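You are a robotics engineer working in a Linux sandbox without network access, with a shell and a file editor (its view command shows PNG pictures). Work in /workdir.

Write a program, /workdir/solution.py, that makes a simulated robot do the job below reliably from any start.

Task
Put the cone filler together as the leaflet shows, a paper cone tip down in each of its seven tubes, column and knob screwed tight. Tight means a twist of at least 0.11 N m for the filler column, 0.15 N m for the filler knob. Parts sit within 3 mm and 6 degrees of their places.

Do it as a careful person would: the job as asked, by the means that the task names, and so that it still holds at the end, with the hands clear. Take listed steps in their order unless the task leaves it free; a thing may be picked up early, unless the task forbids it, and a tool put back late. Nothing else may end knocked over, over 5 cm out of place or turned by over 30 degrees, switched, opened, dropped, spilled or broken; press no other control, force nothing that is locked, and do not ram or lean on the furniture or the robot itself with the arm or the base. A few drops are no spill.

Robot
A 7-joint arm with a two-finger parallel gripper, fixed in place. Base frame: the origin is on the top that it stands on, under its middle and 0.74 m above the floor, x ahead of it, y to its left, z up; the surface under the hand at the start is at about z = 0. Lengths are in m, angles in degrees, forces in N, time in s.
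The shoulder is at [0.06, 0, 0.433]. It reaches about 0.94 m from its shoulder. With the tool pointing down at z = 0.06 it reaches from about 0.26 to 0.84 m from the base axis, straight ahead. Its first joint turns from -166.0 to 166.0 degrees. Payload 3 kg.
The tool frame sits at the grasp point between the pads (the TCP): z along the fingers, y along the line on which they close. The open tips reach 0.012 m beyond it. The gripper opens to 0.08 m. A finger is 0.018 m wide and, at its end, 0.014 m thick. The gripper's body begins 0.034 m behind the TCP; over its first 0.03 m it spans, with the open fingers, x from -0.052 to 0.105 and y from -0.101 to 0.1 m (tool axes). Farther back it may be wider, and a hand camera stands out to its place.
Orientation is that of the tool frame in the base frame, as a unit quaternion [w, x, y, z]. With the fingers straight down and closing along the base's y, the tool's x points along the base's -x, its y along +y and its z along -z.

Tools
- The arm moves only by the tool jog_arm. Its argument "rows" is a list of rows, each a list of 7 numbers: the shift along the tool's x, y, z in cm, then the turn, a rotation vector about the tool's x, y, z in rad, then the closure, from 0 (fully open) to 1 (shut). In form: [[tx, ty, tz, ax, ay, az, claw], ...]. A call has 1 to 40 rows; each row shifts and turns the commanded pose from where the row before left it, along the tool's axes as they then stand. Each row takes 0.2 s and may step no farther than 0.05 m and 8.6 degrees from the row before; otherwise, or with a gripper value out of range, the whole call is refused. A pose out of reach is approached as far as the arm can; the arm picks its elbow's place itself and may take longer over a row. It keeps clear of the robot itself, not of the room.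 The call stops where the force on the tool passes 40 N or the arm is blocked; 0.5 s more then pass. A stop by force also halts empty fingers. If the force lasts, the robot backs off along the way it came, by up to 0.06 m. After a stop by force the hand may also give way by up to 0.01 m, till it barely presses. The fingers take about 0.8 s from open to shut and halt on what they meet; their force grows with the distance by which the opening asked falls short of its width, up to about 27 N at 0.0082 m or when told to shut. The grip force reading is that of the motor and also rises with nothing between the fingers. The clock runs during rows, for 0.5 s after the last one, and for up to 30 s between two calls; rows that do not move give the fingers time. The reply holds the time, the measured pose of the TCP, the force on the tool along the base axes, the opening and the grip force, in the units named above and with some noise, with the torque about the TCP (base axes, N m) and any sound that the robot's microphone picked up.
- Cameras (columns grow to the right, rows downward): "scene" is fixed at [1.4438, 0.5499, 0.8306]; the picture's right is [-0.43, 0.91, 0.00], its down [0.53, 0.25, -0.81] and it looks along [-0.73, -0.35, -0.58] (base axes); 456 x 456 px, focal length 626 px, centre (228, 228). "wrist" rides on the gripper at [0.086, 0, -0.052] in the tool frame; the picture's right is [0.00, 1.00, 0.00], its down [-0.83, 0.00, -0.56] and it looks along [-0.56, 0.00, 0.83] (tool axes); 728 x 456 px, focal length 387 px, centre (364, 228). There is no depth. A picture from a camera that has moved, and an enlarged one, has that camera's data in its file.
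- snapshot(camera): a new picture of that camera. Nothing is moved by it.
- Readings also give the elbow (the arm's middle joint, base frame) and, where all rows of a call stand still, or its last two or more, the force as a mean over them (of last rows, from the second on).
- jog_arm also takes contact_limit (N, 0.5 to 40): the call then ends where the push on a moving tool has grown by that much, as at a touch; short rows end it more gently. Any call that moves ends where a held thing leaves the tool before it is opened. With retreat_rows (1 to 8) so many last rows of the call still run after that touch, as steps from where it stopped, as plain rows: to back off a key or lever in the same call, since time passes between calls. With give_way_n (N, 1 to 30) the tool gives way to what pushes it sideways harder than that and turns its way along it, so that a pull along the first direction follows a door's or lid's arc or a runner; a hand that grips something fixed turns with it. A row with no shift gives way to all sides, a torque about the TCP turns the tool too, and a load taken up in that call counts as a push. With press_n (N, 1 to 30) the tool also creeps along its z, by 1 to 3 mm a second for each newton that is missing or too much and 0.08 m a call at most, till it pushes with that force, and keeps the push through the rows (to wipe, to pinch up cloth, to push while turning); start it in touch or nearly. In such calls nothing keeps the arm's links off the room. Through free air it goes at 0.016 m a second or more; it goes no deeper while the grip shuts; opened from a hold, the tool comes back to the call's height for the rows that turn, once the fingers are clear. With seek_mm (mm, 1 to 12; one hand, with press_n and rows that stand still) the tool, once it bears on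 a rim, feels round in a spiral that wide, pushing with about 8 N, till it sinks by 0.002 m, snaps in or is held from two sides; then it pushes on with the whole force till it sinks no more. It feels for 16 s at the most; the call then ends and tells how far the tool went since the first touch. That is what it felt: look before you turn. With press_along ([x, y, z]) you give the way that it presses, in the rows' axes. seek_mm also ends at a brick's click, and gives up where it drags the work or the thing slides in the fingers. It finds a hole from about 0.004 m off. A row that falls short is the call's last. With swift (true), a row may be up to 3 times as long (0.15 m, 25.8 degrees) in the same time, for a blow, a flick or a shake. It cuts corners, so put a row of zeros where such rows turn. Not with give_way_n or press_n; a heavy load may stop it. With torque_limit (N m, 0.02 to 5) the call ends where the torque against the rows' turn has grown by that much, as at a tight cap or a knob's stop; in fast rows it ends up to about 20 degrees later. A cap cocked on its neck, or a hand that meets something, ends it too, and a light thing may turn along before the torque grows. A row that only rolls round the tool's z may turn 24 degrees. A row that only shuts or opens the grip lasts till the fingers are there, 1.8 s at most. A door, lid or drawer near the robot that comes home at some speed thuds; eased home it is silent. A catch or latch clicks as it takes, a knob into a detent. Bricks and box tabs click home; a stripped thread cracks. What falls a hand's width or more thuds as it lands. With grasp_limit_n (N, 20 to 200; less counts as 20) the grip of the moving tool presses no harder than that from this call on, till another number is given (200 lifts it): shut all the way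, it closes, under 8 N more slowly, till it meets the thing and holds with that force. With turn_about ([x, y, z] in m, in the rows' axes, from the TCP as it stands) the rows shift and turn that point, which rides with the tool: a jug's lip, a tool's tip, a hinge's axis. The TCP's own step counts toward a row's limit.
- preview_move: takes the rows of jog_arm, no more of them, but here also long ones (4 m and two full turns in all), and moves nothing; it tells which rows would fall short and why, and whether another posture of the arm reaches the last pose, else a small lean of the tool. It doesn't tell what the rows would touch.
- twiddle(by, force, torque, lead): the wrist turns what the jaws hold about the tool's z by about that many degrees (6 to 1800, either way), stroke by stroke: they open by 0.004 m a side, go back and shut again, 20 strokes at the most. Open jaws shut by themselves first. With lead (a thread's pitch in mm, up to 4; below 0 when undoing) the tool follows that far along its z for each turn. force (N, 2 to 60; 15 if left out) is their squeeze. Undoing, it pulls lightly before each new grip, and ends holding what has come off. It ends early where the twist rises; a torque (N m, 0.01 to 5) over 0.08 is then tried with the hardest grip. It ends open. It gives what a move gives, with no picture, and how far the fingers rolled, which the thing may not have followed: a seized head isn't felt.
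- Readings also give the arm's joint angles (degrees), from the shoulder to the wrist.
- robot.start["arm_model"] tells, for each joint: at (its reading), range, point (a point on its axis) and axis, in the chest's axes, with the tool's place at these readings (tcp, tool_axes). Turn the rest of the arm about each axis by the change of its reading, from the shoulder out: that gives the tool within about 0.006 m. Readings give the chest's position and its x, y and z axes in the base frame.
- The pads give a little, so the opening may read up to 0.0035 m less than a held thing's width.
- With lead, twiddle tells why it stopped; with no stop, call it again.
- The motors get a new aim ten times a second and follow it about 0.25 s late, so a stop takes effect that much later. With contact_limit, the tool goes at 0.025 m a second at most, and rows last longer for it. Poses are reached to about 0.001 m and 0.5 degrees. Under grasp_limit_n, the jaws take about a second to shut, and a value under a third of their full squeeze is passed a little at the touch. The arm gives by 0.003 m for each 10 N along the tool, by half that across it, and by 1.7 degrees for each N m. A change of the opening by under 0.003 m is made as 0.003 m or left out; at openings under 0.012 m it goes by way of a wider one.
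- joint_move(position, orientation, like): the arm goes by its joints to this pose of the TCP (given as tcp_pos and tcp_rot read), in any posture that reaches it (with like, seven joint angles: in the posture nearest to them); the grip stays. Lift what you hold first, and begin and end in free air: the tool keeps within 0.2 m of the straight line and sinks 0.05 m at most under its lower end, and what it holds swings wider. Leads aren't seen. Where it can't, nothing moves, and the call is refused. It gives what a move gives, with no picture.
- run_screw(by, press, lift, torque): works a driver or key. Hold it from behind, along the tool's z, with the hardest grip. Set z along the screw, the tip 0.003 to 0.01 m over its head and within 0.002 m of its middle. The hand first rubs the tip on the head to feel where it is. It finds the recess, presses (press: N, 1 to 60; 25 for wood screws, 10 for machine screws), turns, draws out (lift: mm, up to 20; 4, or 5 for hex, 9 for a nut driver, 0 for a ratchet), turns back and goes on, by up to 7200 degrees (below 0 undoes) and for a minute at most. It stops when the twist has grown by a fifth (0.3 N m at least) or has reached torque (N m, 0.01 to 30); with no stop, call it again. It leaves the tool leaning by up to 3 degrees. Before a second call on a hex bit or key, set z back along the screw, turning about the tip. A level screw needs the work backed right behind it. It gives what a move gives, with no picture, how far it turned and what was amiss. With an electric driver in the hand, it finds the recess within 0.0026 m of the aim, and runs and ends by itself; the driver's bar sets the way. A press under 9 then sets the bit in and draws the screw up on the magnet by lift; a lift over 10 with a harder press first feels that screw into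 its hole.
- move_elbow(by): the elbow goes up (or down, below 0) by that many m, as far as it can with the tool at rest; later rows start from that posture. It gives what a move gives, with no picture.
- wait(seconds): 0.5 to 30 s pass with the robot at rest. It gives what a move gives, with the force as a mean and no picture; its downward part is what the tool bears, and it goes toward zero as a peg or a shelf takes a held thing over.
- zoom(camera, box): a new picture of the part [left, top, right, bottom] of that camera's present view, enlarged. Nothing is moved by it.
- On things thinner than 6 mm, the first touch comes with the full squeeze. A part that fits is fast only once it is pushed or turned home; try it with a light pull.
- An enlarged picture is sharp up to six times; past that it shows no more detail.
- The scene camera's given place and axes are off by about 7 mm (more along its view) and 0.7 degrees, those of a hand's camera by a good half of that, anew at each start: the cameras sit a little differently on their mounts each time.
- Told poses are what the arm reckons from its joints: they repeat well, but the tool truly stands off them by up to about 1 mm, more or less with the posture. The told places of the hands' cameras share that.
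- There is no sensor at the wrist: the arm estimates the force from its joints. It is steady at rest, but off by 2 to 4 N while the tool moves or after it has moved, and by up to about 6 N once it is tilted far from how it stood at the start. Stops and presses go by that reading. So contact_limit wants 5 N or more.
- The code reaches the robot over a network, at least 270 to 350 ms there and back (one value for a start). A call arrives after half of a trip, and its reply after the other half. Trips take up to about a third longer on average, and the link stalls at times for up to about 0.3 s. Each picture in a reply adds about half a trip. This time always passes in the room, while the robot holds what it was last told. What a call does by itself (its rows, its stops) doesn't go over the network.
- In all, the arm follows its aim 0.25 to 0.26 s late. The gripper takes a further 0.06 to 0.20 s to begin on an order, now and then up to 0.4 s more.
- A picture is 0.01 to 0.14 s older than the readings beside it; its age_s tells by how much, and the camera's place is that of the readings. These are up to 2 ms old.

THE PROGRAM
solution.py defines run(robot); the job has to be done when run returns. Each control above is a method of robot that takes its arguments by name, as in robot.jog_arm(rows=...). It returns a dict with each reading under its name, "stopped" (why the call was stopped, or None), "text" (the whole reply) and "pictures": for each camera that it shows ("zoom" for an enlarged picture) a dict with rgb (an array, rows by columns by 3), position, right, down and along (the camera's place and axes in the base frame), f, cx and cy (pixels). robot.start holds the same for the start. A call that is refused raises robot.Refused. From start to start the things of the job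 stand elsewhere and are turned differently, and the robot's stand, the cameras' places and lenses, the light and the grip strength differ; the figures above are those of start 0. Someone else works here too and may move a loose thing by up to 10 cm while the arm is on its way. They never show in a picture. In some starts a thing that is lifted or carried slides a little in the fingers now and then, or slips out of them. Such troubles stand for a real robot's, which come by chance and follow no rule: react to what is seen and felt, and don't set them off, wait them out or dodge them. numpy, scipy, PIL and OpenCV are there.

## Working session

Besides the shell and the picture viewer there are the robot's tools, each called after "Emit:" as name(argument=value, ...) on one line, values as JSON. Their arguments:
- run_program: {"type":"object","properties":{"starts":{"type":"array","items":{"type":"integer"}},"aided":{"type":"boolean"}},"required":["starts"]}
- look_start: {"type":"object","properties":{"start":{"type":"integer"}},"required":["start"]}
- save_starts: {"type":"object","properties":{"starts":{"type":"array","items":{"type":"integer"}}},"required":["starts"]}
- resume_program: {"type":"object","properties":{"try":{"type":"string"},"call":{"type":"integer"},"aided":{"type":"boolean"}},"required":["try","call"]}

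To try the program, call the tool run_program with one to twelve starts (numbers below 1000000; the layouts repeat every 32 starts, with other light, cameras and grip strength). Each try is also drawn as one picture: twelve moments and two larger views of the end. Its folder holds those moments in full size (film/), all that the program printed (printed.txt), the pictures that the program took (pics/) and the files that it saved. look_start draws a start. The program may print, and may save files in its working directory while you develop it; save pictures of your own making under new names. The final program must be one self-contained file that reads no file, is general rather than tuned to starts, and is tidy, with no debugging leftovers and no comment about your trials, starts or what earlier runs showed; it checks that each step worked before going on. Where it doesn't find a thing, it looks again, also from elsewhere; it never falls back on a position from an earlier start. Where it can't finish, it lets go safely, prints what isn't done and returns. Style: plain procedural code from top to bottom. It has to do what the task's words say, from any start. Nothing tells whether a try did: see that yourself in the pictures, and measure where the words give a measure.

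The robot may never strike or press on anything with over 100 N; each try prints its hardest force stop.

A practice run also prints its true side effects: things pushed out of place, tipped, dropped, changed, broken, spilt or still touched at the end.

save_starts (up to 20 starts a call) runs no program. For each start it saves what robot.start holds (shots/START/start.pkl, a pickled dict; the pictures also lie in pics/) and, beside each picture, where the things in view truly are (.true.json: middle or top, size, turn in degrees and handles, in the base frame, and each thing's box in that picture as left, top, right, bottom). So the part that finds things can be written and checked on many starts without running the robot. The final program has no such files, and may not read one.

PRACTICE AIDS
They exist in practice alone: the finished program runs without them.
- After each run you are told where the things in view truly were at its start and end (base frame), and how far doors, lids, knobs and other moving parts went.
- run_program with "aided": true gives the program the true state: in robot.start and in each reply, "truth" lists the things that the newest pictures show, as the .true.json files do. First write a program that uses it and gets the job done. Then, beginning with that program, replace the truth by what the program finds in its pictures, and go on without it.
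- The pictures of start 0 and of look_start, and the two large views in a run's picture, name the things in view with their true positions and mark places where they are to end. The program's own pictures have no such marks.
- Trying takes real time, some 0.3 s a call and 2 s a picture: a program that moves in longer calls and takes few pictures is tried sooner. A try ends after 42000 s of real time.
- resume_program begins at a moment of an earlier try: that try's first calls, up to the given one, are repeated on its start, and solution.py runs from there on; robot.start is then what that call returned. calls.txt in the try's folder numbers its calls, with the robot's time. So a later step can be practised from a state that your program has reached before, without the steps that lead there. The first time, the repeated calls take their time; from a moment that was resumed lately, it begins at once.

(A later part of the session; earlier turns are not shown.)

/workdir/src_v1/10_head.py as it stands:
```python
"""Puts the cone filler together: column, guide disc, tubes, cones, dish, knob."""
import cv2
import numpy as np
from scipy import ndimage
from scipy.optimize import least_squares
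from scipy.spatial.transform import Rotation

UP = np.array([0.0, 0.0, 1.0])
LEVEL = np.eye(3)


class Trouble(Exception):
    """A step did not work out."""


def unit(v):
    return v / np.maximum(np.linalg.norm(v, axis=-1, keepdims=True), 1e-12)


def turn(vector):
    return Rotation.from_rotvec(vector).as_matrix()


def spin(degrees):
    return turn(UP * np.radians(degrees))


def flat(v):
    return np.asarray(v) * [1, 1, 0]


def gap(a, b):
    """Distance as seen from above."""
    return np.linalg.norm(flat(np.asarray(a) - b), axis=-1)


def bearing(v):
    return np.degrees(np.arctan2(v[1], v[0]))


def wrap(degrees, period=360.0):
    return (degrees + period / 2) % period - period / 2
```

```bash
cd /workdir; wc -l src/*.py; cat src/10_head.py src/20_shapes.py src/30_vision.py
```

```text
   45 src/10_head.py
   52 src/20_shapes.py
  156 src/30_vision.py
  106 src/40_arm.py
   84 src/45_room.py
  162 src/50_motion.py
   87 src/60_survey.py
  107 src/70_work.py
  135 src/75_pick.py
  203 src/80_place.py
   28 src/90_run.py
 1165 total
"""Puts the cone filler together: column, guide disc, tubes, cones, dish, knob."""
import itertools

import cv2
import numpy as np
from scipy import ndimage
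from scipy.optimize import least_squares
from scipy.spatial.transform import Rotation

UP = np.array([0.0, 0.0, 1.0])
LEVEL = np.eye(3)


class Trouble(Exception):
    """A step did not work out."""


def unit(v):
    return v / np.maximum(np.linalg.norm(v, axis=-1, keepdims=True), 1e-12)


def turn(vector):
    return Rotation.from_rotvec(vector).as_matrix()


def spin(degrees):
    return turn(UP * np.radians(degrees))


def flat(v):
    return np.asarray(v) * [1, 1, 0]


def gap(a, b):
    """Distance as seen from above."""
    return np.linalg.norm(flat(np.asarray(a) - b), axis=-1)


def bearing(v):
    return np.degrees(np.arctan2(v[1], v[0]))


def wrap(degrees, period=360.0):
    return (degrees + period / 2) % period - period / 2


# ---------------------------------------------------------------- the parts' shapes
# Every part is round. Its origin is the middle of its foot and its z is its axis. An outline is
# a table of edge points: place and tangent in a frame whose x faces the camera, and the offset
# of the hole that the point belongs to.

RING, PITCH = 0.043, 360 / 7
HOLES = np.array([spin(PITCH * k) @ [RING, 0, 0] for k in range(7)])
BASE_TOP = 0.022


def circle(z, radius, count, arc=(0, 360), offset=(0, 0, 0)):
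    a = np.radians(arc[0] + (np.arange(count) + 0.5) / count * (arc[1] - arc[0]))
    c, s, o = np.cos(a), np.sin(a), np.zeros(count)
    return np.c_[radius * c, radius * s, o + z, -s, c, o, np.tile(offset, (count, 1))]


def holes(z, radius, count, arc=(0, 360)):
    return np.vstack([circle(z, radius, count, arc, hole) for hole in HOLES])


def flanks(low, high, low_radius, high_radius, count):
    z, r, o = np.linspace(low, high, count), np.linspace(low_radius, high_radius, count), np.zeros(count)
    slope = (high_radius - low_radius) / (high - low)
    return np.vstack([np.c_[o, side * r, z, o, o + side * slope, o + 1, o, o, o] for side in (-1, 1)])


OUTLINE = {
    'base': np.vstack([circle(0.0208, 0.075, 40), holes(BASE_TOP, 0.0116, 12), holes(0.0202, 0.0101, 12)]),
    'disc': np.vstack([circle(0.004, 0.062, 24, (90, 270)), circle(0.0, 0.062, 16, (-80, 80)),
                       holes(0.0027, 0.0103, 6, (-75, 75)), holes(0.0, 0.0103, 6, (105, 255)),
                       circle(0.022, 0.0074, 12)]),
    'dish': np.vstack([circle(0.02, 0.0645, 24), circle(0.02, 0.06, 24), circle(0.026, 0.0043, 16),
                       circle(0.026, 0.015, 16), holes(0.010, 0.0091, 8), holes(0.008, 0.0071, 8)]),
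    'knob': np.vstack([circle(0.023, 0.0157, 30, (70, 290)), circle(0.025, 0.0137, 20),
                       circle(0.0, 0.011, 6, (-40, 40))]),
    'column': np.vstack([circle(0.13, 0.003, 12), circle(0.1288, 0.004, 8, (90, 270)),
                         flanks(0.099, 0.126, 0.004, 0.004, 8), flanks(0.045, 0.089, 0.007, 0.007, 12),
                         circle(0.093, 0.007, 8, (-70, 70)), circle(0.0942, 0.0058, 8, (-70, 70)),
                         circle(0.04, 0.0114, 10, (-100, 100)), circle(0.04, 0.007, 6, (-70, 70))]),
    'tube': np.vstack([circle(0.105, 0.0097, 28), circle(0.105, 0.0076, 12), circle(0.104, 0.0066, 12),
                       flanks(0.06, 0.1, 0.0097, 0.0097, 6)]),
    'cone': np.vstack([circle(0.109, 0.0055, 28), flanks(0.06, 0.103, 0.0046, 0.0059, 8)]),
}
# In the hand, slim parts show their whole length, and the pads hide the sides of their tops.
HELD_OUTLINE = {
    **OUTLINE,
    'tube': np.vstack([circle(0.105, 0.0097, 10, (-50, 50)), circle(0.105, 0.0076, 10, (-50, 50)),
                       flanks(0.003, 0.07, 0.0097, 0.0097, 10), circle(0.0005, 0.0097, 20, (-75, 75))]),
    'cone': np.vstack([circle(0.109, 0.0056, 14, (-60, 60)), flanks(0.003, 0.08, 0.0028, 0.0052, 14),
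                       circle(0.0, 0.0027, 12, (-70, 70))]),
}

# ---------------------------------------------------------------- pictures

def make_view(picture, eye, axes, blind=()):
    """A picture with its camera and a field that holds the direction of its edges.

    blind lists clouds of points: what lies behind them in the picture is left out.
    """
    smooth = cv2.GaussianBlur(np.sqrt(picture['rgb'].astype(np.float32) + 4), (0, 0), 0.9)
    gx, gy = cv2.Sobel(smooth, cv2.CV_32F, 1, 0) / 8, cv2.Sobel(smooth, cv2.CV_32F, 0, 1) / 8
    xx, yy, xy = (gx * gx).sum(2), (gy * gy).sum(2), (gx * gy).sum(2)
    grain = float(np.sqrt(np.percentile(xx + yy, 40)))
    field = np.dstack([xx - yy, 2 * xy]) / (xx + yy + (0.08 + 2.5 * grain) ** 2)[..., None]
    view = {'rgb': picture['rgb'], 'smooth': smooth, 'field': field.astype(np.float32), 'grain': grain,
            'eye': eye, 'axes': axes, 'f': picture['f'], 'centre': np.array([picture['cx'], picture['cy']]) - 0.5,
            'blind': blind, 'clear': np.pad(np.ones(np.array(xx.shape) - 4, np.float32), 2)}
    for cloud in blind:
        cv2.fillConvexPoly(view['clear'], cv2.convexHull(np.clip(project(view, cloud), -9000, 9000).astype(np.int32)), 0)
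    return view


def told_axes(picture):
    return Rotation.from_matrix(np.array([picture['right'], picture['down'], picture['along']]).T).as_matrix()


def project(view, points):
    local = (points - view['eye']) @ view['axes']
    return local[..., :2] / np.maximum(local[..., 2:], 1e-3) * view['f'] + view['centre']


def sample(image, pixels):
    pixels = np.clip(pixels, -10, 10000).astype(np.float32)
    return cv2.remap(image, pixels[..., 0], pixels[..., 1], cv2.INTER_LINEAR, borderMode=cv2.BORDER_REPLICATE)


def inside(view, pixels):
    return sample(view['clear'], pixels).reshape(pixels.shape[:-1]) > 0.99


def trace(view, outline, places, frame):
    """Pixels and edge normals of an outline, for the part standing at each of these places."""
    axis = frame[:, 2]
    front = view['eye'] - places
    front = front - np.outer(front @ axis, axis)
    facing = np.stack([unit(front), np.cross(axis, unit(front)), np.broadcast_to(axis, front.shape)], 1)
    sine = np.minimum(abs(outline[:, 1] * outline[:, 5]) / (np.linalg.norm(front, axis=1)[:, None] + 1e-9), 0.6)
    widened = outline[:, :3] * np.stack([1 + 0 * sine, (1 - sine ** 2) ** -0.5, 1 + 0 * sine], -1)
    points = places[:, None] + widened @ facing + outline[:, 6:] @ frame.T
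    pixels = project(view, points)
    tangents = unit(project(view, points + outline[:, 3:6] @ facing * 1e-4) - pixels)
    return pixels, tangents[..., ::-1] * [1, -1]


def match(views, outline, places, frame=LEVEL):
    """How well the pictures' edges agree with the outline at each place: about 0 (not) to 1."""
    places = np.atleast_2d(places)
    total, weight = np.zeros(len(places)), np.zeros(len(places))
    for view in views:
        for first in range(0, len(places), 4000):
            batch = slice(first, first + 4000)
            pixels, n = trace(view, outline, places[batch], frame)
            field, seen = sample(view['field'], pixels), inside(view, pixels)
            agree = field[..., 0] * (n[..., 0] ** 2 - n[..., 1] ** 2) + field[..., 1] * 2 * n[..., 0] * n[..., 1]
            total[batch] += (agree * seen).mean(1)
            weight[batch] += seen.mean(1)
    return total / np.maximum(weight, 0.6 * len(views))


def grid(middle, reach, step):
    ticks = np.arange(-round(reach / step), round(reach / step) + 1) * step
    x, y = np.meshgrid(ticks, ticks, indexing='ij')
    return np.stack([x, y, 0 * x], -1) + middle


def search(views, outline, places, frame=LEVEL):
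    """The best of these places, with the best turn of a ring of holes: score, place, frame."""
    places, in_hole = places.reshape(-1, 3), outline[:, 6:].any(1)
    best = (-1.0, places[0], frame)
    if in_hole.any():
        places = places[np.argsort(-match(views, outline[~in_hole], places, frame))[:60]]
    for angle in np.arange(0, PITCH, PITCH / 17) if in_hole.any() else [0]:
        scores = match(views, outline, places, frame @ spin(angle))
        if scores.max() > best[0]:
            best = (scores.max(), places[scores.argmax()], frame @ spin(angle))
    return best


def nearest_edges(view, pixels, normals, reach):
    """For each pixel, the strongest edge nearby along its normal, and whether there is one."""
    steps = np.arange(-reach - 1, reach + 1.01, 0.5)
    profile = sample(view['smooth'], pixels[:, None] + normals[:, None] * steps[:, None])
    slope, steps = np.linalg.norm(profile[:, 2:] - profile[:, :-2], axis=2), steps[1:-1]
    slope = ndimage.gaussian_filter1d(slope, 1.0, axis=1, mode='nearest')
    middle = slope[:, 1:-1]
    peak = (middle >= slope[:, :-2]) & (middle > slope[:, 2:]) & (middle > 0.05 + 1.5 * view['grain'])
    merit = np.where(peak, np.sqrt(middle) * np.exp(-(steps[1:-1] / reach) ** 2), 0)
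    rows, k = np.arange(len(pixels)), merit.argmax(1) + 1
    a, b, c = slope[rows, k - 1], slope[rows, k], slope[rows, k + 1]
    shift = steps[k] + np.clip(0.25 * (a - c) / np.minimum(a - 2 * b + c, -1e-6), -0.25, 0.25)
    return pixels + normals * shift[:, None], (merit.max(1) > 0) & inside(view, pixels)


def fit_edges(scene, guess, spread, reaches=(4, 2.5, 1.5, 1.5)):
    """Adjusts numbers until the outlines that scene(numbers) lists lie on the pictures' edges.

    scene gives (view, outline, place, frame) entries; spread is how far off each guess may be.
    Returns the numbers and the share of the outlines' points that found their edge.
    """
    guess, spread = np.array(guess, float), np.array(spread, float)

    def traces(scaled):
        return [(view, *(part[0] for part in trace(view, outline, place[None], frame)))
                for view, outline, place, frame in scene(guess + scaled * spread)]

    def misses(scaled):
        return np.concatenate([((pixels - edge) * normals).sum(1)[found] for (_, pixels, _), (normals, edge, found)
                               in zip(traces(scaled), targets)])

    def tempered(scaled):
        miss = misses(scaled) * 3 / reach
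        return np.r_[np.sign(miss) * np.sqrt(np.log1p(miss ** 2)) * reach / 3, scaled * 0.5]

    scaled = np.zeros(len(guess))
    for reach in reaches:
        targets = [(normals, *nearest_edges(view, pixels, normals, reach)) for view, pixels, normals in traces(scaled)]
        scaled = least_squares(tempered, scaled, max_nfev=12).x
    shown = sum(inside(view, pixels).sum() for view, pixels, _ in traces(scaled))
    return guess + scaled * spread, (abs(misses(scaled)) < 1.0).sum() / max(shown, 1)


def refine(views, outline, place, frame=LEVEL, height_spread=3e-4):
    """An upright part's place and turn, from a near guess: share of edges found, place, frame."""
    numbers, share = fit_edges(lambda v: [(view, outline, v[:3], frame @ spin(v[3])) for view in views],
                               [*place, 0], [0.003, 0.003, height_spread, 3])
    return share, numbers[:3], frame @ spin(numbers[3])


def shrink(view, place, grain):
    """The view reduced so that a pixel spans about this length at the place."""
    scale = np.linalg.norm(place - view['eye']) / view['f'] / grain
    if scale > 0.85:
        return view
    rgb = cv2.resize(view['rgb'], None, fx=scale, fy=scale, interpolation=cv2.INTER_AREA)
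    cx, cy = (view['centre'] + 0.5) * scale
    return make_view({'rgb': rgb, 'f': view['f'] * scale, 'cx': cx, 'cy': cy}, view['eye'], view['axes'], view['blind'])


def locate(views, outline, guess, reach, height_spread=3e-4):
    """Finds an upright part within reach of a guess: score, place, frame."""
    grain = 0.001 if abs(outline[:, :2]).max() > 0.03 else 0.0005
    coarse = [shrink(view, guess + UP * outline[:, 2].max(), grain) for view in views]
    _, place, frame = search(coarse, outline, grid(guess, reach, 1.5 * grain))
    _, place, frame = refine(coarse, outline, place, frame, height_spread)
    _, place, frame = refine(views, outline, place, frame, height_spread)
    return match(coarse, outline, place, frame)[0], place, frame
```

```bash
cd /workdir; cat src/40_arm.py src/45_room.py src/50_motion.py
```

```text
# ---------------------------------------------------------------- the arm
# A stance is [x, y, z, heading, lean]: the hand camera faces the heading, and a lean turns the
# hand about the jaws' line so that the camera rises.

SHOULDER = np.array([0.06, 0.0, 0.433])
UPPER_ARM, ELBOW, FOREARM, WRIST, HAND = 0.316, 0.0825, 0.384, 0.088, 0.207
JOINT_RANGE = np.array([[-164, 164], [-99, 99], [-164, 164], [6, 174], [-164, 164], [-33, 179], [-209, 119]])
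CAMERA_PLACE = np.array([0.086, 0.0, -0.052])
CAMERA_AXES = turn([0, np.radians(-34.25), 0]) @ spin(90)


def tip(degrees):
    return turn([0, np.radians(degrees), 0])


def tool_axes(stance):
    return spin(stance[3]) @ tip(180 + stance[4])


def stance_of(place, axes):
    return np.array([*place, bearing(axes[:, 1]) - 90, np.degrees(np.arctan2(axes[2, 0], -axes[2, 2]))])


def forward(q):
    """The tool's place and axes at these joint angles."""
    upper = spin(q[0]) @ tip(q[1]) @ spin(q[2])
    fore = upper @ tip(q[3])
    hand = fore @ spin(q[4]) @ tip(q[5])
    place = SHOULDER + upper @ [ELBOW, 0, UPPER_ARM] + fore @ [-ELBOW, 0, FOREARM] + hand @ [-WRIST, 0, HAND]
    return place, hand @ spin(q[6])


def postures(stance):
    """The joint angles that reach a stance, and how awkward each set of them is."""
    def dot(a, b):
        return (a * b).sum(-1)

    def angle(axis, a, b):
        return np.arctan2(dot(axis, np.cross(a, b)), dot(a, b))

    x, y, z = tool_axes(stance).T
    q7, bend, side = (a.ravel() for a in np.meshgrid(np.radians(np.arange(-204, 115, 3)), [-1, 1], [-1, 1]))
    offset = np.outer(np.sin(q7), y) - np.outer(np.cos(q7), x)
    wrist = stance[:3] - HAND * z - WRIST * offset - SHOULDER
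    first, second = np.hypot(UPPER_ARM, ELBOW), np.hypot(FOREARM, ELBOW)
    with np.errstate(invalid='ignore'):
        q4 = np.arccos((dot(wrist, wrist) - first ** 2 - second ** 2) / (2 * first * second))
        q4 += np.arctan2(ELBOW, UPPER_ARM) + np.arctan2(ELBOW, FOREARM)
        along = UPPER_ARM * np.cos(q4) + ELBOW * np.sin(q4) + FOREARM
        q6 = np.arctan2(dot(wrist, offset), wrist @ z) + bend * np.arccos(along / np.hypot(wrist @ z, dot(wrist, offset)))
        fore = np.outer(np.cos(q6), z) + np.sin(q6)[:, None] * offset
        hinge = unit(np.cross(wrist, fore))
        upper = np.cos(q4)[:, None] * fore - np.sin(q4)[:, None] * np.cross(hinge, fore)
        q1 = np.arctan2(side * upper[:, 1], side * upper[:, 0])
        q3 = angle(upper, np.c_[-np.sin(q1), np.cos(q1), 0 * q1], hinge)
        q5 = angle(fore, hinge, np.cross(offset, z))
        q = np.degrees(np.c_[q1, side * np.arccos(upper[:, 2]), q3, q4, q5, q6, q7])
    room = np.minimum(q - JOINT_RANGE[:, 0], JOINT_RANGE[:, 1] - q)
    fine = (room > 1.5).all(1) & (gap(wrist, 0) > 0.15) & (upper[:, 2] > 0.02)
    strain = ((hinge[:, 2] / 0.5) ** 2 + (q[:, 2] / 90) ** 2 + (q[:, 4] / 90) ** 2 + np.exp(-room / 4).sum(1) * 3
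              + np.exp((34 - q[:, 3]) / 6) + np.exp((0.17 - gap(wrist, 0)) / 0.015))
    return q[fine], strain[fine]


def least_strain(stance):
    return postures(stance)[1].min(initial=np.inf)


def route(stances, start=None):
    """The smoothest run of postures through stances: its cost, and the joint angles."""
    layers = [postures(stance) for stance in stances]
    if start is not None:
        layers[0] = (np.array([start], float), np.zeros(1))
    if not all(len(q) for q, _ in layers):
        return np.inf, None
    cost, links = layers[0][1], []
    for (before, _), (after, strain) in zip(layers, layers[1:]):
        total = cost + (((after[:, None] - before) / 20) ** 2).sum(2)
        links.append(total.argmin(1))
        cost = total.min(1) + (strain + (after[:, 2] / 45) ** 2) * (3 if after is layers[-1][0] else 0.3)
    chosen = [cost.argmin()]
    for link in links[::-1]:
        chosen.append(link[chosen[-1]])
    return cost.min(), np.array([q[k] for (q, _), k in zip(layers, chosen[::-1])])


def between(a, b):
    count = max(1, int(np.ceil(max(np.linalg.norm((b - a)[:3]) / 0.04, abs(b - a)[3:].max() / 15))))
    return list(np.linspace(a, b, count + 1)[1:])


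def way_up(stance, height):
    """Stances that lead straight up, and toward easier reach only where the arm needs it."""
    path = [np.array(stance, float)]
    while path[-1][2] < height - 0.005:
        step = path[-1].copy()
        step[2] = min(height, step[2] + 0.03)
        outward = flat(step[:3] - SHOULDER)
        allowed = max(4, least_strain(path[-1]) - 0.5)
        for _ in range(8):
            if least_strain(step) <= allowed:
                break
            step[:3] += 0.01 * unit(outward) * np.sign(0.5 - np.linalg.norm(outward))
        path.append(step)
    return path


# ---------------------------------------------------------------- room for the hand

# Radius and height of the cylinders that make up each part, and of the holder round a slim one.
BULK = {'base': [(0.075, BASE_TOP)], 'disc': [(0.062, 0.004), (0.015, 0.022)],
        'dish': [(0.0645, 0.02), (0.015, 0.026)], 'knob': [(0.016, 0.025)],
        'column': [(0.012, 0.04), (0.007, 0.093), (0.004, 0.13)], 'tube': [(0.0095, 0.105)], 'cone': [(0.006, 0.109)]}
HOLDER = (0.04, 0.028)
SLIM = ('column', 'tube', 'cone')
# Boxes in the tool's frame, as least and most x, y (mirrored) and z.
HAND_BOXES = np.array([[[-0.024, 0, -0.05], [0.024, 0.102, -0.034]], [[-0.033, 0, -0.11], [0.033, 0.102, -0.045]],
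                       [[-0.053, 0, -0.11], [0, 0.024, -0.034]], [[0, 0, -0.11], [0.11, 0.065, -0.036]],
                       [[-0.06, 0, -0.26], [0.06, 0.06, -0.1]]])
FINGER_BOXES = np.array([[[-0.009, 0, -0.004], [0.009, 0.015, 0.012]], [[-0.0105, 0, -0.034], [0.0105, 0.026, -0.004]]])


def pillar(place, radius, top):
    """Points on an upright cylinder that reaches from the table to a height."""
    rings = [(z, radius) for z in np.arange(top, 0, -0.012)] + [(top, r) for r in np.arange(radius - 0.012, 0, -0.012)]
    return np.vstack([circle(z, r, max(8, int(r * 700)))[:, :3] for z, r in rings]) + flat(place)


def robot_stand():
    x, y, z = np.meshgrid(np.arange(-0.2, 0.151, 0.014), np.arange(-0.14, 0.21, 0.014), [0.02, 0.06, 0.1])
    return np.vstack([np.c_[x.ravel(), y.ravel(), z.ravel()], pillar(SHOULDER, 0.075, 0.5)])


def obstacles(job, but=()):
    """Points on all that stands about, but for some parts."""
    points = [job['fixed']]
    for part in job['parts']:
        if part['state'] != 'held' and not any(part is other for other in but):
            points += [pillar(part['place'], radius, part['place'][2] + height) for radius, height in BULK[part['kind']]]
        if part['kind'] in SLIM and part['state'] == 'loose':
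            points.append(pillar(part['place'], *HOLDER))
    return np.vstack(points)


def around(points, place):
    return points[gap(points, place) < 0.3]


def box_gap(points, boxes):
    beyond = np.maximum(boxes[:, None, 0] - points, points - boxes[:, None, 1])
    return (np.linalg.norm(np.maximum(beyond, 0), axis=2) + np.minimum(beyond.max(2), 0)).min(initial=1.0)


def hand_room(place, axes, opening, points):
    """How far the hand's body, and how far the fingers, are from the points and the table."""
    local = (points - place) @ axes
    local[:, 1] = abs(local[:, 1])
    lowest = place[2] + (HAND_BOXES * axes[2]).min(1).sum(1).min()
    return min(box_gap(local, HAND_BOXES), lowest), box_gap(local, FINGER_BOXES + [0, opening / 2, 0])


def crowding(stance, opening, points):
    """A cost that soars as the hand, the fingers or the wrist come near the points or the table."""
    q, strain = postures(stance)
    if not len(q):
        return np.inf
    axes, roll = tool_axes(stance), np.radians(q[strain.argmin(), 6])
    wrist = stance[:3] + axes @ [WRIST * np.cos(roll), -WRIST * np.sin(roll), -HAND]
    hand, fingers = hand_room(stance[:3], axes, opening, points)
    hand = min(hand, wrist[2] - 0.075, np.linalg.norm(points - wrist, axis=1).min(initial=1.0) - 0.075)
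    return strain.min() + sum(3 * np.exp(-room / 0.012) + 30 * np.exp(-room / 0.002) for room in (hand, fingers))


def leeway(job, place, axes, points):
    """How far the hand at a pose, with what it holds, is from the points."""
    points = points[np.linalg.norm(points - place, axis=1) < 0.25]
    room = min(hand_room(place, axes, job['reply']['gripper_width'], points))
    if job['held']:
        foot, frame = held_pose(job, (place, axes))
        local, bulk = (points - foot) @ frame, BULK[job['held']['kind']]
        beyond = np.maximum([gap(local, 0) - bulk[0][0], np.maximum(-local[:, 2], local[:, 2] - bulk[-1][1])], 0)
        room = min(room, np.hypot(*beyond).min(initial=1.0))
    return room


def held_pose(job, tool=None):
    """Place and frame of the part in the hand."""
    place, axes = tool or (job['place'], job['axes'])
    return place + axes @ job['held']['offset'], axes @ job['held']['turn']


# ---------------------------------------------------------------- moving
# The job's state is one dict: the robot, its last readings, its aim, and all that was found.

CRUISE_HEIGHT = 0.185


def take_readings(job, reply, aim=None):
    """Notes a reply. The aim is kept where the arm got there, else it is where the arm is."""
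    w, x, y, z = reply['tcp_rot']
    job['reply'] = reply
    job['place'], job['axes'] = np.array(reply['tcp_pos'], float), Rotation.from_quat([x, y, z, w]).as_matrix()
    arrived = (aim is not None and not reply['stopped'] and np.linalg.norm(aim[0] - job['place']) < 0.003
               and Rotation.from_matrix(aim[1].T @ job['axes']).magnitude() < 0.03)
    job['aim'] = aim if arrived else (job['place'], job['axes'])
    if job['held'] and ('left the tool' in str(reply['stopped']) or reply['gripper_width'] < 0.002):
        lose(job)
    return arrived


def lose(job):
    part, job['held'] = job['held'], None
    job['parts'] = [other for other in job['parts'] if other is not part]
    raise Trouble(f"the {part['kind']} slipped out of the fingers")


def move(job, place, axes=None, step=0.03, **options):
    """Goes straight to a pose; tells whether it got there."""
    start, start_axes = job['aim']
    axes = start_axes if axes is None else axes
    twist = Rotation.from_matrix(start_axes.T @ axes).as_rotvec()
    count = int(np.clip(np.ceil(max(np.linalg.norm(place - start) / step, np.linalg.norm(twist) / 0.13)), 1, 40))
    rows = [[*((start_axes @ turn(twist * k / count)).T @ (place - start) * 100 / count), *(twist / count), job['claw']]
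            for k in range(count)]
    return take_readings(job, job['robot'].jog_arm(rows=np.array(rows).tolist(), **options), (np.array(place), axes))


def rise(job, height):
    return move(job, job['aim'][0] + UP * height, step=0.015)


def settle(job, place, axes):
    """Goes to a pose and makes up for what the arm falls short of it sideways."""
    move(job, place, axes)
    for _ in range(4):
        if gap(place, job['place']) > 0.0003:
            move(job, job['aim'][0] + flat(place - job['place']) * 0.7)
    log('settled', mm(job['place'] - place), mm(job['aim'][0] - place))


def set_jaws(job, opening):
    """Drives the jaws to an opening; returns the one that they reached."""
    job['claw'] = float(np.clip(1 - opening / 0.08, 0, 1))
    take_readings(job, job['robot'].jog_arm(rows=[[0] * 6 + [job['claw']]]), job['aim'])
    return job['reply']['gripper_width']


def way_to(job, goal, height, points):
    """Stances and joint angles up to a height (or higher, to clear the points), across, and down to the goal."""
    start, best = stance_of(*job['aim']), (np.inf, None, None)
    near = start[3] + wrap(goal[3] - start[3])
    for extra in (0, 0.05, 0.1, 0.16):
        if best[0] < extra * 200:
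            break
        up = way_up(start, height + extra)
        for heading in (near, near - np.copysign(360, near - start[3])):
            down = way_up([*goal[:3], heading, goal[4]], height + extra)[::-1]
            middle = (up[-1] + down[0]) / 2
            outward = flat(middle[:3] - SHOULDER)
            middle[:3] += unit(outward) * max(0, 0.42 - np.linalg.norm(outward))
            for across in (between(up[-1], down[0]), between(up[-1], middle) + between(middle, down[0])):
                path = up + across + down[1:]
                cost, q = route(path, job['reply']['joint angles'])
                cost += extra * 200
                if cost < best[0]:
                    rooms = np.array([leeway(job, s[:3], tool_axes(s), points) for s in path])
                    cost += (100 * np.exp(-np.maximum(rooms[1:-1], -0.01) / 0.006)).sum()
                if cost < best[0]:
                    best = (cost, path, q)
    log('way', round(best[0], 1), best[1] and round(max(s[2] for s in best[1]), 3), best[1] and mm(min(leeway(job, s[:3], tool_axes(s), points) for s in best[1])))
    return best[1:]


def follow(job, path, joints, points):
    """Runs along a route by joint moves, each as long as stays close to it or well clear of the points."""
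    def is_safe(a, b):
        for k in range(a + 1, b):
            place, axes = forward(joints[a] + (k - a) / (b - a) * (joints[b] - joints[a]))
            end = place + 0.1 * axes[:, 2]
            line = np.array([s[:3] + 0.1 * tool_axes(s)[:, 2] for s in np.linspace(path[k - 1], path[k + 1], 9)])
            astray = np.linalg.norm(line - end, axis=1).min()
            if astray > 0.006 and (astray > 0.08 or end[2] < line[:, 2].min() - 0.015 or place[2] < CRUISE_HEIGHT - 0.02
                                   or leeway(job, place, axes, points) < 0.02):
                return False
        return True

    at = 0
    while at < len(path) - 1:
        to = next(k for k in range(len(path) - 1, at, -1) if is_safe(at, k))
        place, axes = path[to][:3], tool_axes(path[to])
        try:
            reply = job['robot'].joint_move(position=place.tolist(), like=joints[to].tolist(),
                                            orientation=np.roll(Rotation.from_matrix(axes).as_quat(), 1).tolist())
        except job['robot'].Refused:
            if not move(job, place, axes):
                return False
        else:
            if not take_readings(job, reply, (place, axes)):
                return False
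        at = to
    return True


def travel(job, goal, height=None):
    """Goes to a stance by way of a height; tells whether it got there."""
    if least_strain(goal) == np.inf:
        return False
    if height is None:
        height = CRUISE_HEIGHT + (np.linalg.norm(job['held']['offset']) if job['held'] else 0.015)
    points = obstacles(job)
    path, joints = way_to(job, goal, height, points)
    return path is not None and follow(job, path, joints, points)


def camera_pose(place, axes, mount):
    """Where the hand camera is; mount is its shift and turn from the told seat."""
    return place + axes @ (CAMERA_PLACE + mount[:3]), axes @ turn(mount[3:]) @ CAMERA_AXES


def facing(target, heading, lean, distance):
    """The stance in which the hand camera has the target in its middle."""
    axes = tool_axes([0, 0, 0, heading, lean])
    return np.array([*(target - axes @ (CAMERA_AXES[:, 2] * distance + CAMERA_PLACE)), heading, lean])


def look(job, at=None, enlarge=1.0):
    """A hand camera view, enlarged about a point if one is given. It is blind behind the fingers."""
    if at is None:
        picture = job['robot'].snapshot(camera='wrist')['pictures']['wrist']
    else:
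        lens = job['robot'].start['pictures']['wrist']
        half = np.array([lens['cx'], lens['cy']])
        eye, axes = camera_pose(job['place'], job['axes'], job['mount'])
        middle = project({'eye': eye, 'axes': axes, 'f': lens['f'], 'centre': half}, at)
        middle = np.clip(middle, half / enlarge, 2 * half - half / enlarge)
        box = np.r_[middle - half / enlarge, middle + half / enlarge]
        picture = job['robot'].zoom(camera='wrist', box=box.tolist())['pictures']['zoom']
    place, axes = job['place'], told_axes(picture) @ CAMERA_AXES.T
    corners = np.array([corner for box in FINGER_BOXES for corner in itertools.product(*box.T)])
    corners[:, 1] += job['reply']['gripper_width'] / 2 + 0.001
    fingers = [place + (corners * [1, side, 1]) @ axes.T for side in (-1, 1)]
    return {**make_view(picture, *camera_pose(place, axes, job['mount']), fingers), 'tool': (place, axes)}


def past_held(job, view):
    """The view, also blind behind the part in the hand."""
    foot, frame = held_pose(job, view['tool'])
    bulk = BULK[job['held']['kind']]
    hull = np.vstack([circle(z, radius + 0.001, 24)[:, :3] for radius, top in bulk for z in (0, top)])
    cx, cy = view['centre'] + 0.5
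    return make_view({**view, 'cx': cx, 'cy': cy}, view['eye'], view['axes'], view['blind'] + [foot + hull @ frame.T])
```

```bash
cd /workdir; cat src/60_survey.py src/70_work.py
```

```text
# ---------------------------------------------------------------- finding things

# For each part: the colour that gives it away, at which height and over which radius, the share
# of that patch which must show it, and the height at which the part's foot starts out.
LOOKS = {'base': ('yellow', 0.022, 0.07, 0.5, 0.0), 'disc': ('black', 0.004, 0.06, 0.35, 0.0),
         'dish': ('green', 0.015, 0.06, 0.5, 0.0), 'knob': ('black', 0.02, 0.012, 0.5, 0.0),
         'column': ('yellow', 0.015, 0.028, 0.3, 0.01), 'tube': ('yellow', 0.022, 0.02, 0.2, 0.006),
         'cone': ('yellow', 0.022, 0.02, 0.2, 0.006)}


def remount(view, mount):
    eye, axes = camera_pose(*view['tool'], mount)
    return {**view, 'eye': eye, 'axes': axes}


def solve_mount(views, base):
    """The hand camera's true seat, from views of the base taken all round the tool's axis."""
    def misses(numbers):
        mount = numbers[:6] * spread
        seen = [remount(view, mount) for view, _ in sights]
        return np.concatenate([(view['eye'] + view['axes'] @ local - [*numbers[6:], 0]) / local[2] * [500, 500, 300]
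                               for view, (_, local) in zip(seen, sights)] + [numbers[:6]])

    spread, mount = np.array([0.003] * 3 + [0.006] * 3), np.zeros(6)
    for reach in (0.02, 0.004):
        sights = []
        for view in (remount(view, mount) for view in views):
            score, place, _ = locate([view], OUTLINE['base'], base, reach, 0.005)
            if score > 0.55:
                sights.append((view, (place - view['eye']) @ view['axes']))
        if len(sights) < 6:
            return None
        fit = least_squares(misses, [0] * 6 + [*base[:2]], loss='soft_l1', f_scale=2)
        mount, base = fit.x[:6] * spread, np.array([*fit.x[6:], 0])
        if abs(fit.fun).max() > 12:
            return None
    return mount, base


def colour_mask(view, colour):
    """Where the picture shows the table, yellow (as the base and wood are), green or black."""
    r, g, b = np.moveaxis(cv2.GaussianBlur(view['rgb'], (0, 0), 1).astype(np.float32) + 4, -1, 0)
    light = np.percentile(view['rgb'].max(2), 70)
    table = (r > 1.12 * g) & (r - g > 1.15 * (g - b)) & (r > 0.25 * light)
    masks = {'table': table, 'green': g > 1.15 * r,
             'yellow': (b < 0.68 * g) & (g > 0.58 * r) & (g < 1.05 * r) & ~table,
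             'black': (np.maximum(np.maximum(r, g), b) < 0.5 * light) & (r < 1.25 * g)}
    return masks[colour].astype(np.float32)


def colour_share(views, colour, cells):
    """For each cell, the share of the views in which it shows this colour."""
    total, count = 0, 1e-6
    for view in views:
        pixels = project(view, cells)
        seen = inside(view, pixels)
        total, count = total + sample(colour_mask(view, colour), pixels) * seen, count + seen
    return total / count


def round_patch(radius, step):
    patch = (gap(grid(0, radius, step), 0) <= radius).astype(np.float32)
    return patch / patch.sum()


def spot(views, kind, middle, reach, count=1):
    """The likeliest places of such parts about a middle: a list of score, place, frame."""
    colour, height, radius, least, foot = LOOKS[kind]
    outline, cells = OUTLINE[kind], grid(flat(middle), reach, 0.004)
    share = cv2.filter2D(colour_share(views, colour, cells + UP * height), -1, round_patch(radius, 0.004))
    places = (cells[share > least][:, None] + grid(UP * foot, 0.0013, 0.0013).reshape(-1, 3)).reshape(-1, 3)
    coarse = [shrink(view, middle, 0.001) for view in views]
    scores, found = match(coarse, outline[~outline[:, 6:].any(1)][::2], places), []
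    while len(found) < count + 3 and len(places):
        best = places[scores.argmax()]
        found.append(search(coarse, outline, grid(best, 0.002, 0.0007)))
        apart = gap(places, best) > 0.022
        places, scores = places[apart], scores[apart]
    return sorted(found, key=lambda entry: -entry[0])


def spot_cones(views, middle, reach, count):
    """As spot, but passes over tubes, whose rims look much like those of cones."""
    return [(score, place, frame) for score, place, frame in spot(views, 'cone', middle, reach, count + 10)
            if search(views, OUTLINE['tube'], grid(place, 0.003, 0.001))[0] < score - 0.1]


def clutter(views, middle, parts):
    """Points on whatever else covers the table, taken to rise from its edge as steeply as the leaflet."""
    cells = grid(flat(middle), 0.6, 0.01)
    bare = ndimage.binary_opening(colour_share(views, 'table', cells) > 0.1, np.ones((3, 3)))
    if not bare.any():
        raise Trouble('the table was not made out')
    corners = cv2.convexHull(np.argwhere(bare)[:, ::-1].astype(np.int32))
    covered = (cv2.fillConvexPoly(np.zeros(bare.shape, np.uint8), corners, 1) > 0) & ~bare
    for part in parts:
        covered &= gap(cells, part['place']) > 0.015 + (HOLDER if part['kind'] in SLIM else BULK[part['kind']][0])[0]
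    heights = np.minimum(ndimage.distance_transform_edt(ndimage.binary_opening(covered, np.ones((3, 3)))) * 0.02, 0.26)
    return (cells + heights[..., None] * UP)[heights > 0]


# ---------------------------------------------------------------- looking the table over

COUNT = {'disc': 1, 'dish': 1, 'tube': 7, 'cone': 7, 'knob': 1, 'column': 1}
LIKELY = {'disc': 0.6, 'dish': 0.55, 'tube': 0.42, 'cone': 0.42, 'knob': 0.7, 'column': 0.35}


def scene_view(picture):
    return make_view(picture, np.array(picture['position'], float), told_axes(picture))


def overviews(job, middle):
    """Views from high above that cover the table about a middle."""
    out = unit(flat(middle - SHOULDER))
    views = []
    for ahead, aside, heading, lean in ((0.2, 0.08, 0, 15), (0.02, -0.08, 0, 28), (0.02, 0.1, 180, 34), (-0.12, -0.05, 180, 18)):
        target = flat(middle) + ahead * out + aside * np.cross(UP, out)
        if travel(job, facing(target, bearing(out) + heading, lean, 0.58), 0.33):
            views.append(look(job))
    return views


def closer_views(job, target, distance, count=2):
    """Views of a target from well apart, as far as the arm can take them."""
    points, radial, views, taken = obstacles(job), bearing(target - SHOULDER), [], []
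    stances = [facing(target, radial + heading, lean, distance) for heading in range(-180, 180, 20) for lean in (10, 25, 40)]
    costs = [crowding(s, 0.08, around(points, s[:3])) + abs(s[4] - 25) / 8 for s in stances]
    for stance in (stances[k] for k in np.argsort(costs) if costs[k] < 25):
        if len(views) < count and all(abs(wrap(stance[3] - other)) > 50 for other in taken) and travel(job, stance):
            views.append(look(job))
            taken.append(stance[3])
    return views


def calibrate(job, base):
    """Circles over the base to learn how the hand camera sits; returns the views."""
    views, radial = [], bearing(base - SHOULDER)
    for height, enlarge, headings in ((0.125, 1.0, (180, 90, 0, -90)), (0.23, 1.7, (-90, 0, 90, 180))):
        for heading in headings:
            if travel(job, np.array([*base[:2], height, radial + heading, 0]), height if views else 0.28):
                views.append(look(job, base + UP * BASE_TOP, enlarge))
    solved = solve_mount(views, base)
    if solved is None:
        raise Trouble('the hand camera could not be calibrated')
    job['mount'] = solved[0]
    return [remount(view, job['mount']) for view in views]


def parts_of(job, kind, state):
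    return [part for part in job['parts'] if part['kind'] == kind and part['state'] == state]


def note_loose(job, views, kind, middle, reach):
    """Lists anew those parts of a kind that stand about loose."""
    job['parts'] = [part for part in job['parts'] if part['kind'] != kind or part['state'] != 'loose']
    count = COUNT[kind] - sum(part['kind'] == kind for part in job['parts'])
    if count:
        found = spot_cones(views, middle, reach, count) if kind == 'cone' else spot(views, kind, middle, reach, count + 3)
        found = [entry for entry in found if all(gap(entry[1], part['place']) > BULK[part['kind']][0][0] + 0.02
                                                 for part in job['parts'] if part['state'] != 'held')]
        log(kind, [round(float(e[0]), 2) for e in found], [mm(e[1][:2]) for e in found[:count]])
        job['parts'] += [{'kind': kind, 'place': place, 'frame': frame, 'state': 'loose'}
                         for score, place, frame in found[:count] if score > LIKELY[kind]]


def take_stock(job, views, more=()):
    """Lists the loose parts and the clutter, with a closer look at the racks."""
    base = job['base']['place']
    job['parts'] = [part for part in job['parts'] if part['state'] != 'loose']
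    for kind in COUNT:
        note_loose(job, views, kind, base, 0.5)
    job['fixed'] = np.vstack([clutter([*views, *more], base, job['parts']), robot_stand()])
    for kind in ('tube', 'cone'):
        if parts_of(job, kind, 'loose'):
            rack = np.median([part['place'] for part in parts_of(job, kind, 'loose')], axis=0)
            note_loose(job, closer_views(job, rack + UP * 0.07, 0.33) or views, kind, rack, 0.16)
    job['fixed'] = np.vstack([clutter([*views, *more], base, job['parts']), robot_stand()])


def survey(job):
    """Finds the base, calibrates the hand camera on it, and finds all else."""
    scene = scene_view(job['robot'].snapshot(camera='scene')['pictures']['scene'])
    found = spot([scene], 'base', SHOULDER, 0.75)
    views = overviews(job, found[0][1] if found else job['place'])
    found = sorted((entry for view in views for entry in spot([view], 'base', SHOULDER, 0.75)), key=lambda entry: -entry[0])
    if not found or found[0][0] < 0.5:
        raise Trouble('the base was not found')
    close = calibrate(job, found[0][1])
    _, place, frame = locate(close, OUTLINE['base'], found[0][1], 0.025)
    job['base'] = {'kind': 'base', 'place': place, 'frame': frame, 'state': 'set'}
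    job['parts'] = [job['base']]
    take_stock(job, [remount(view, job['mount']) for view in views], close + [scene])
```

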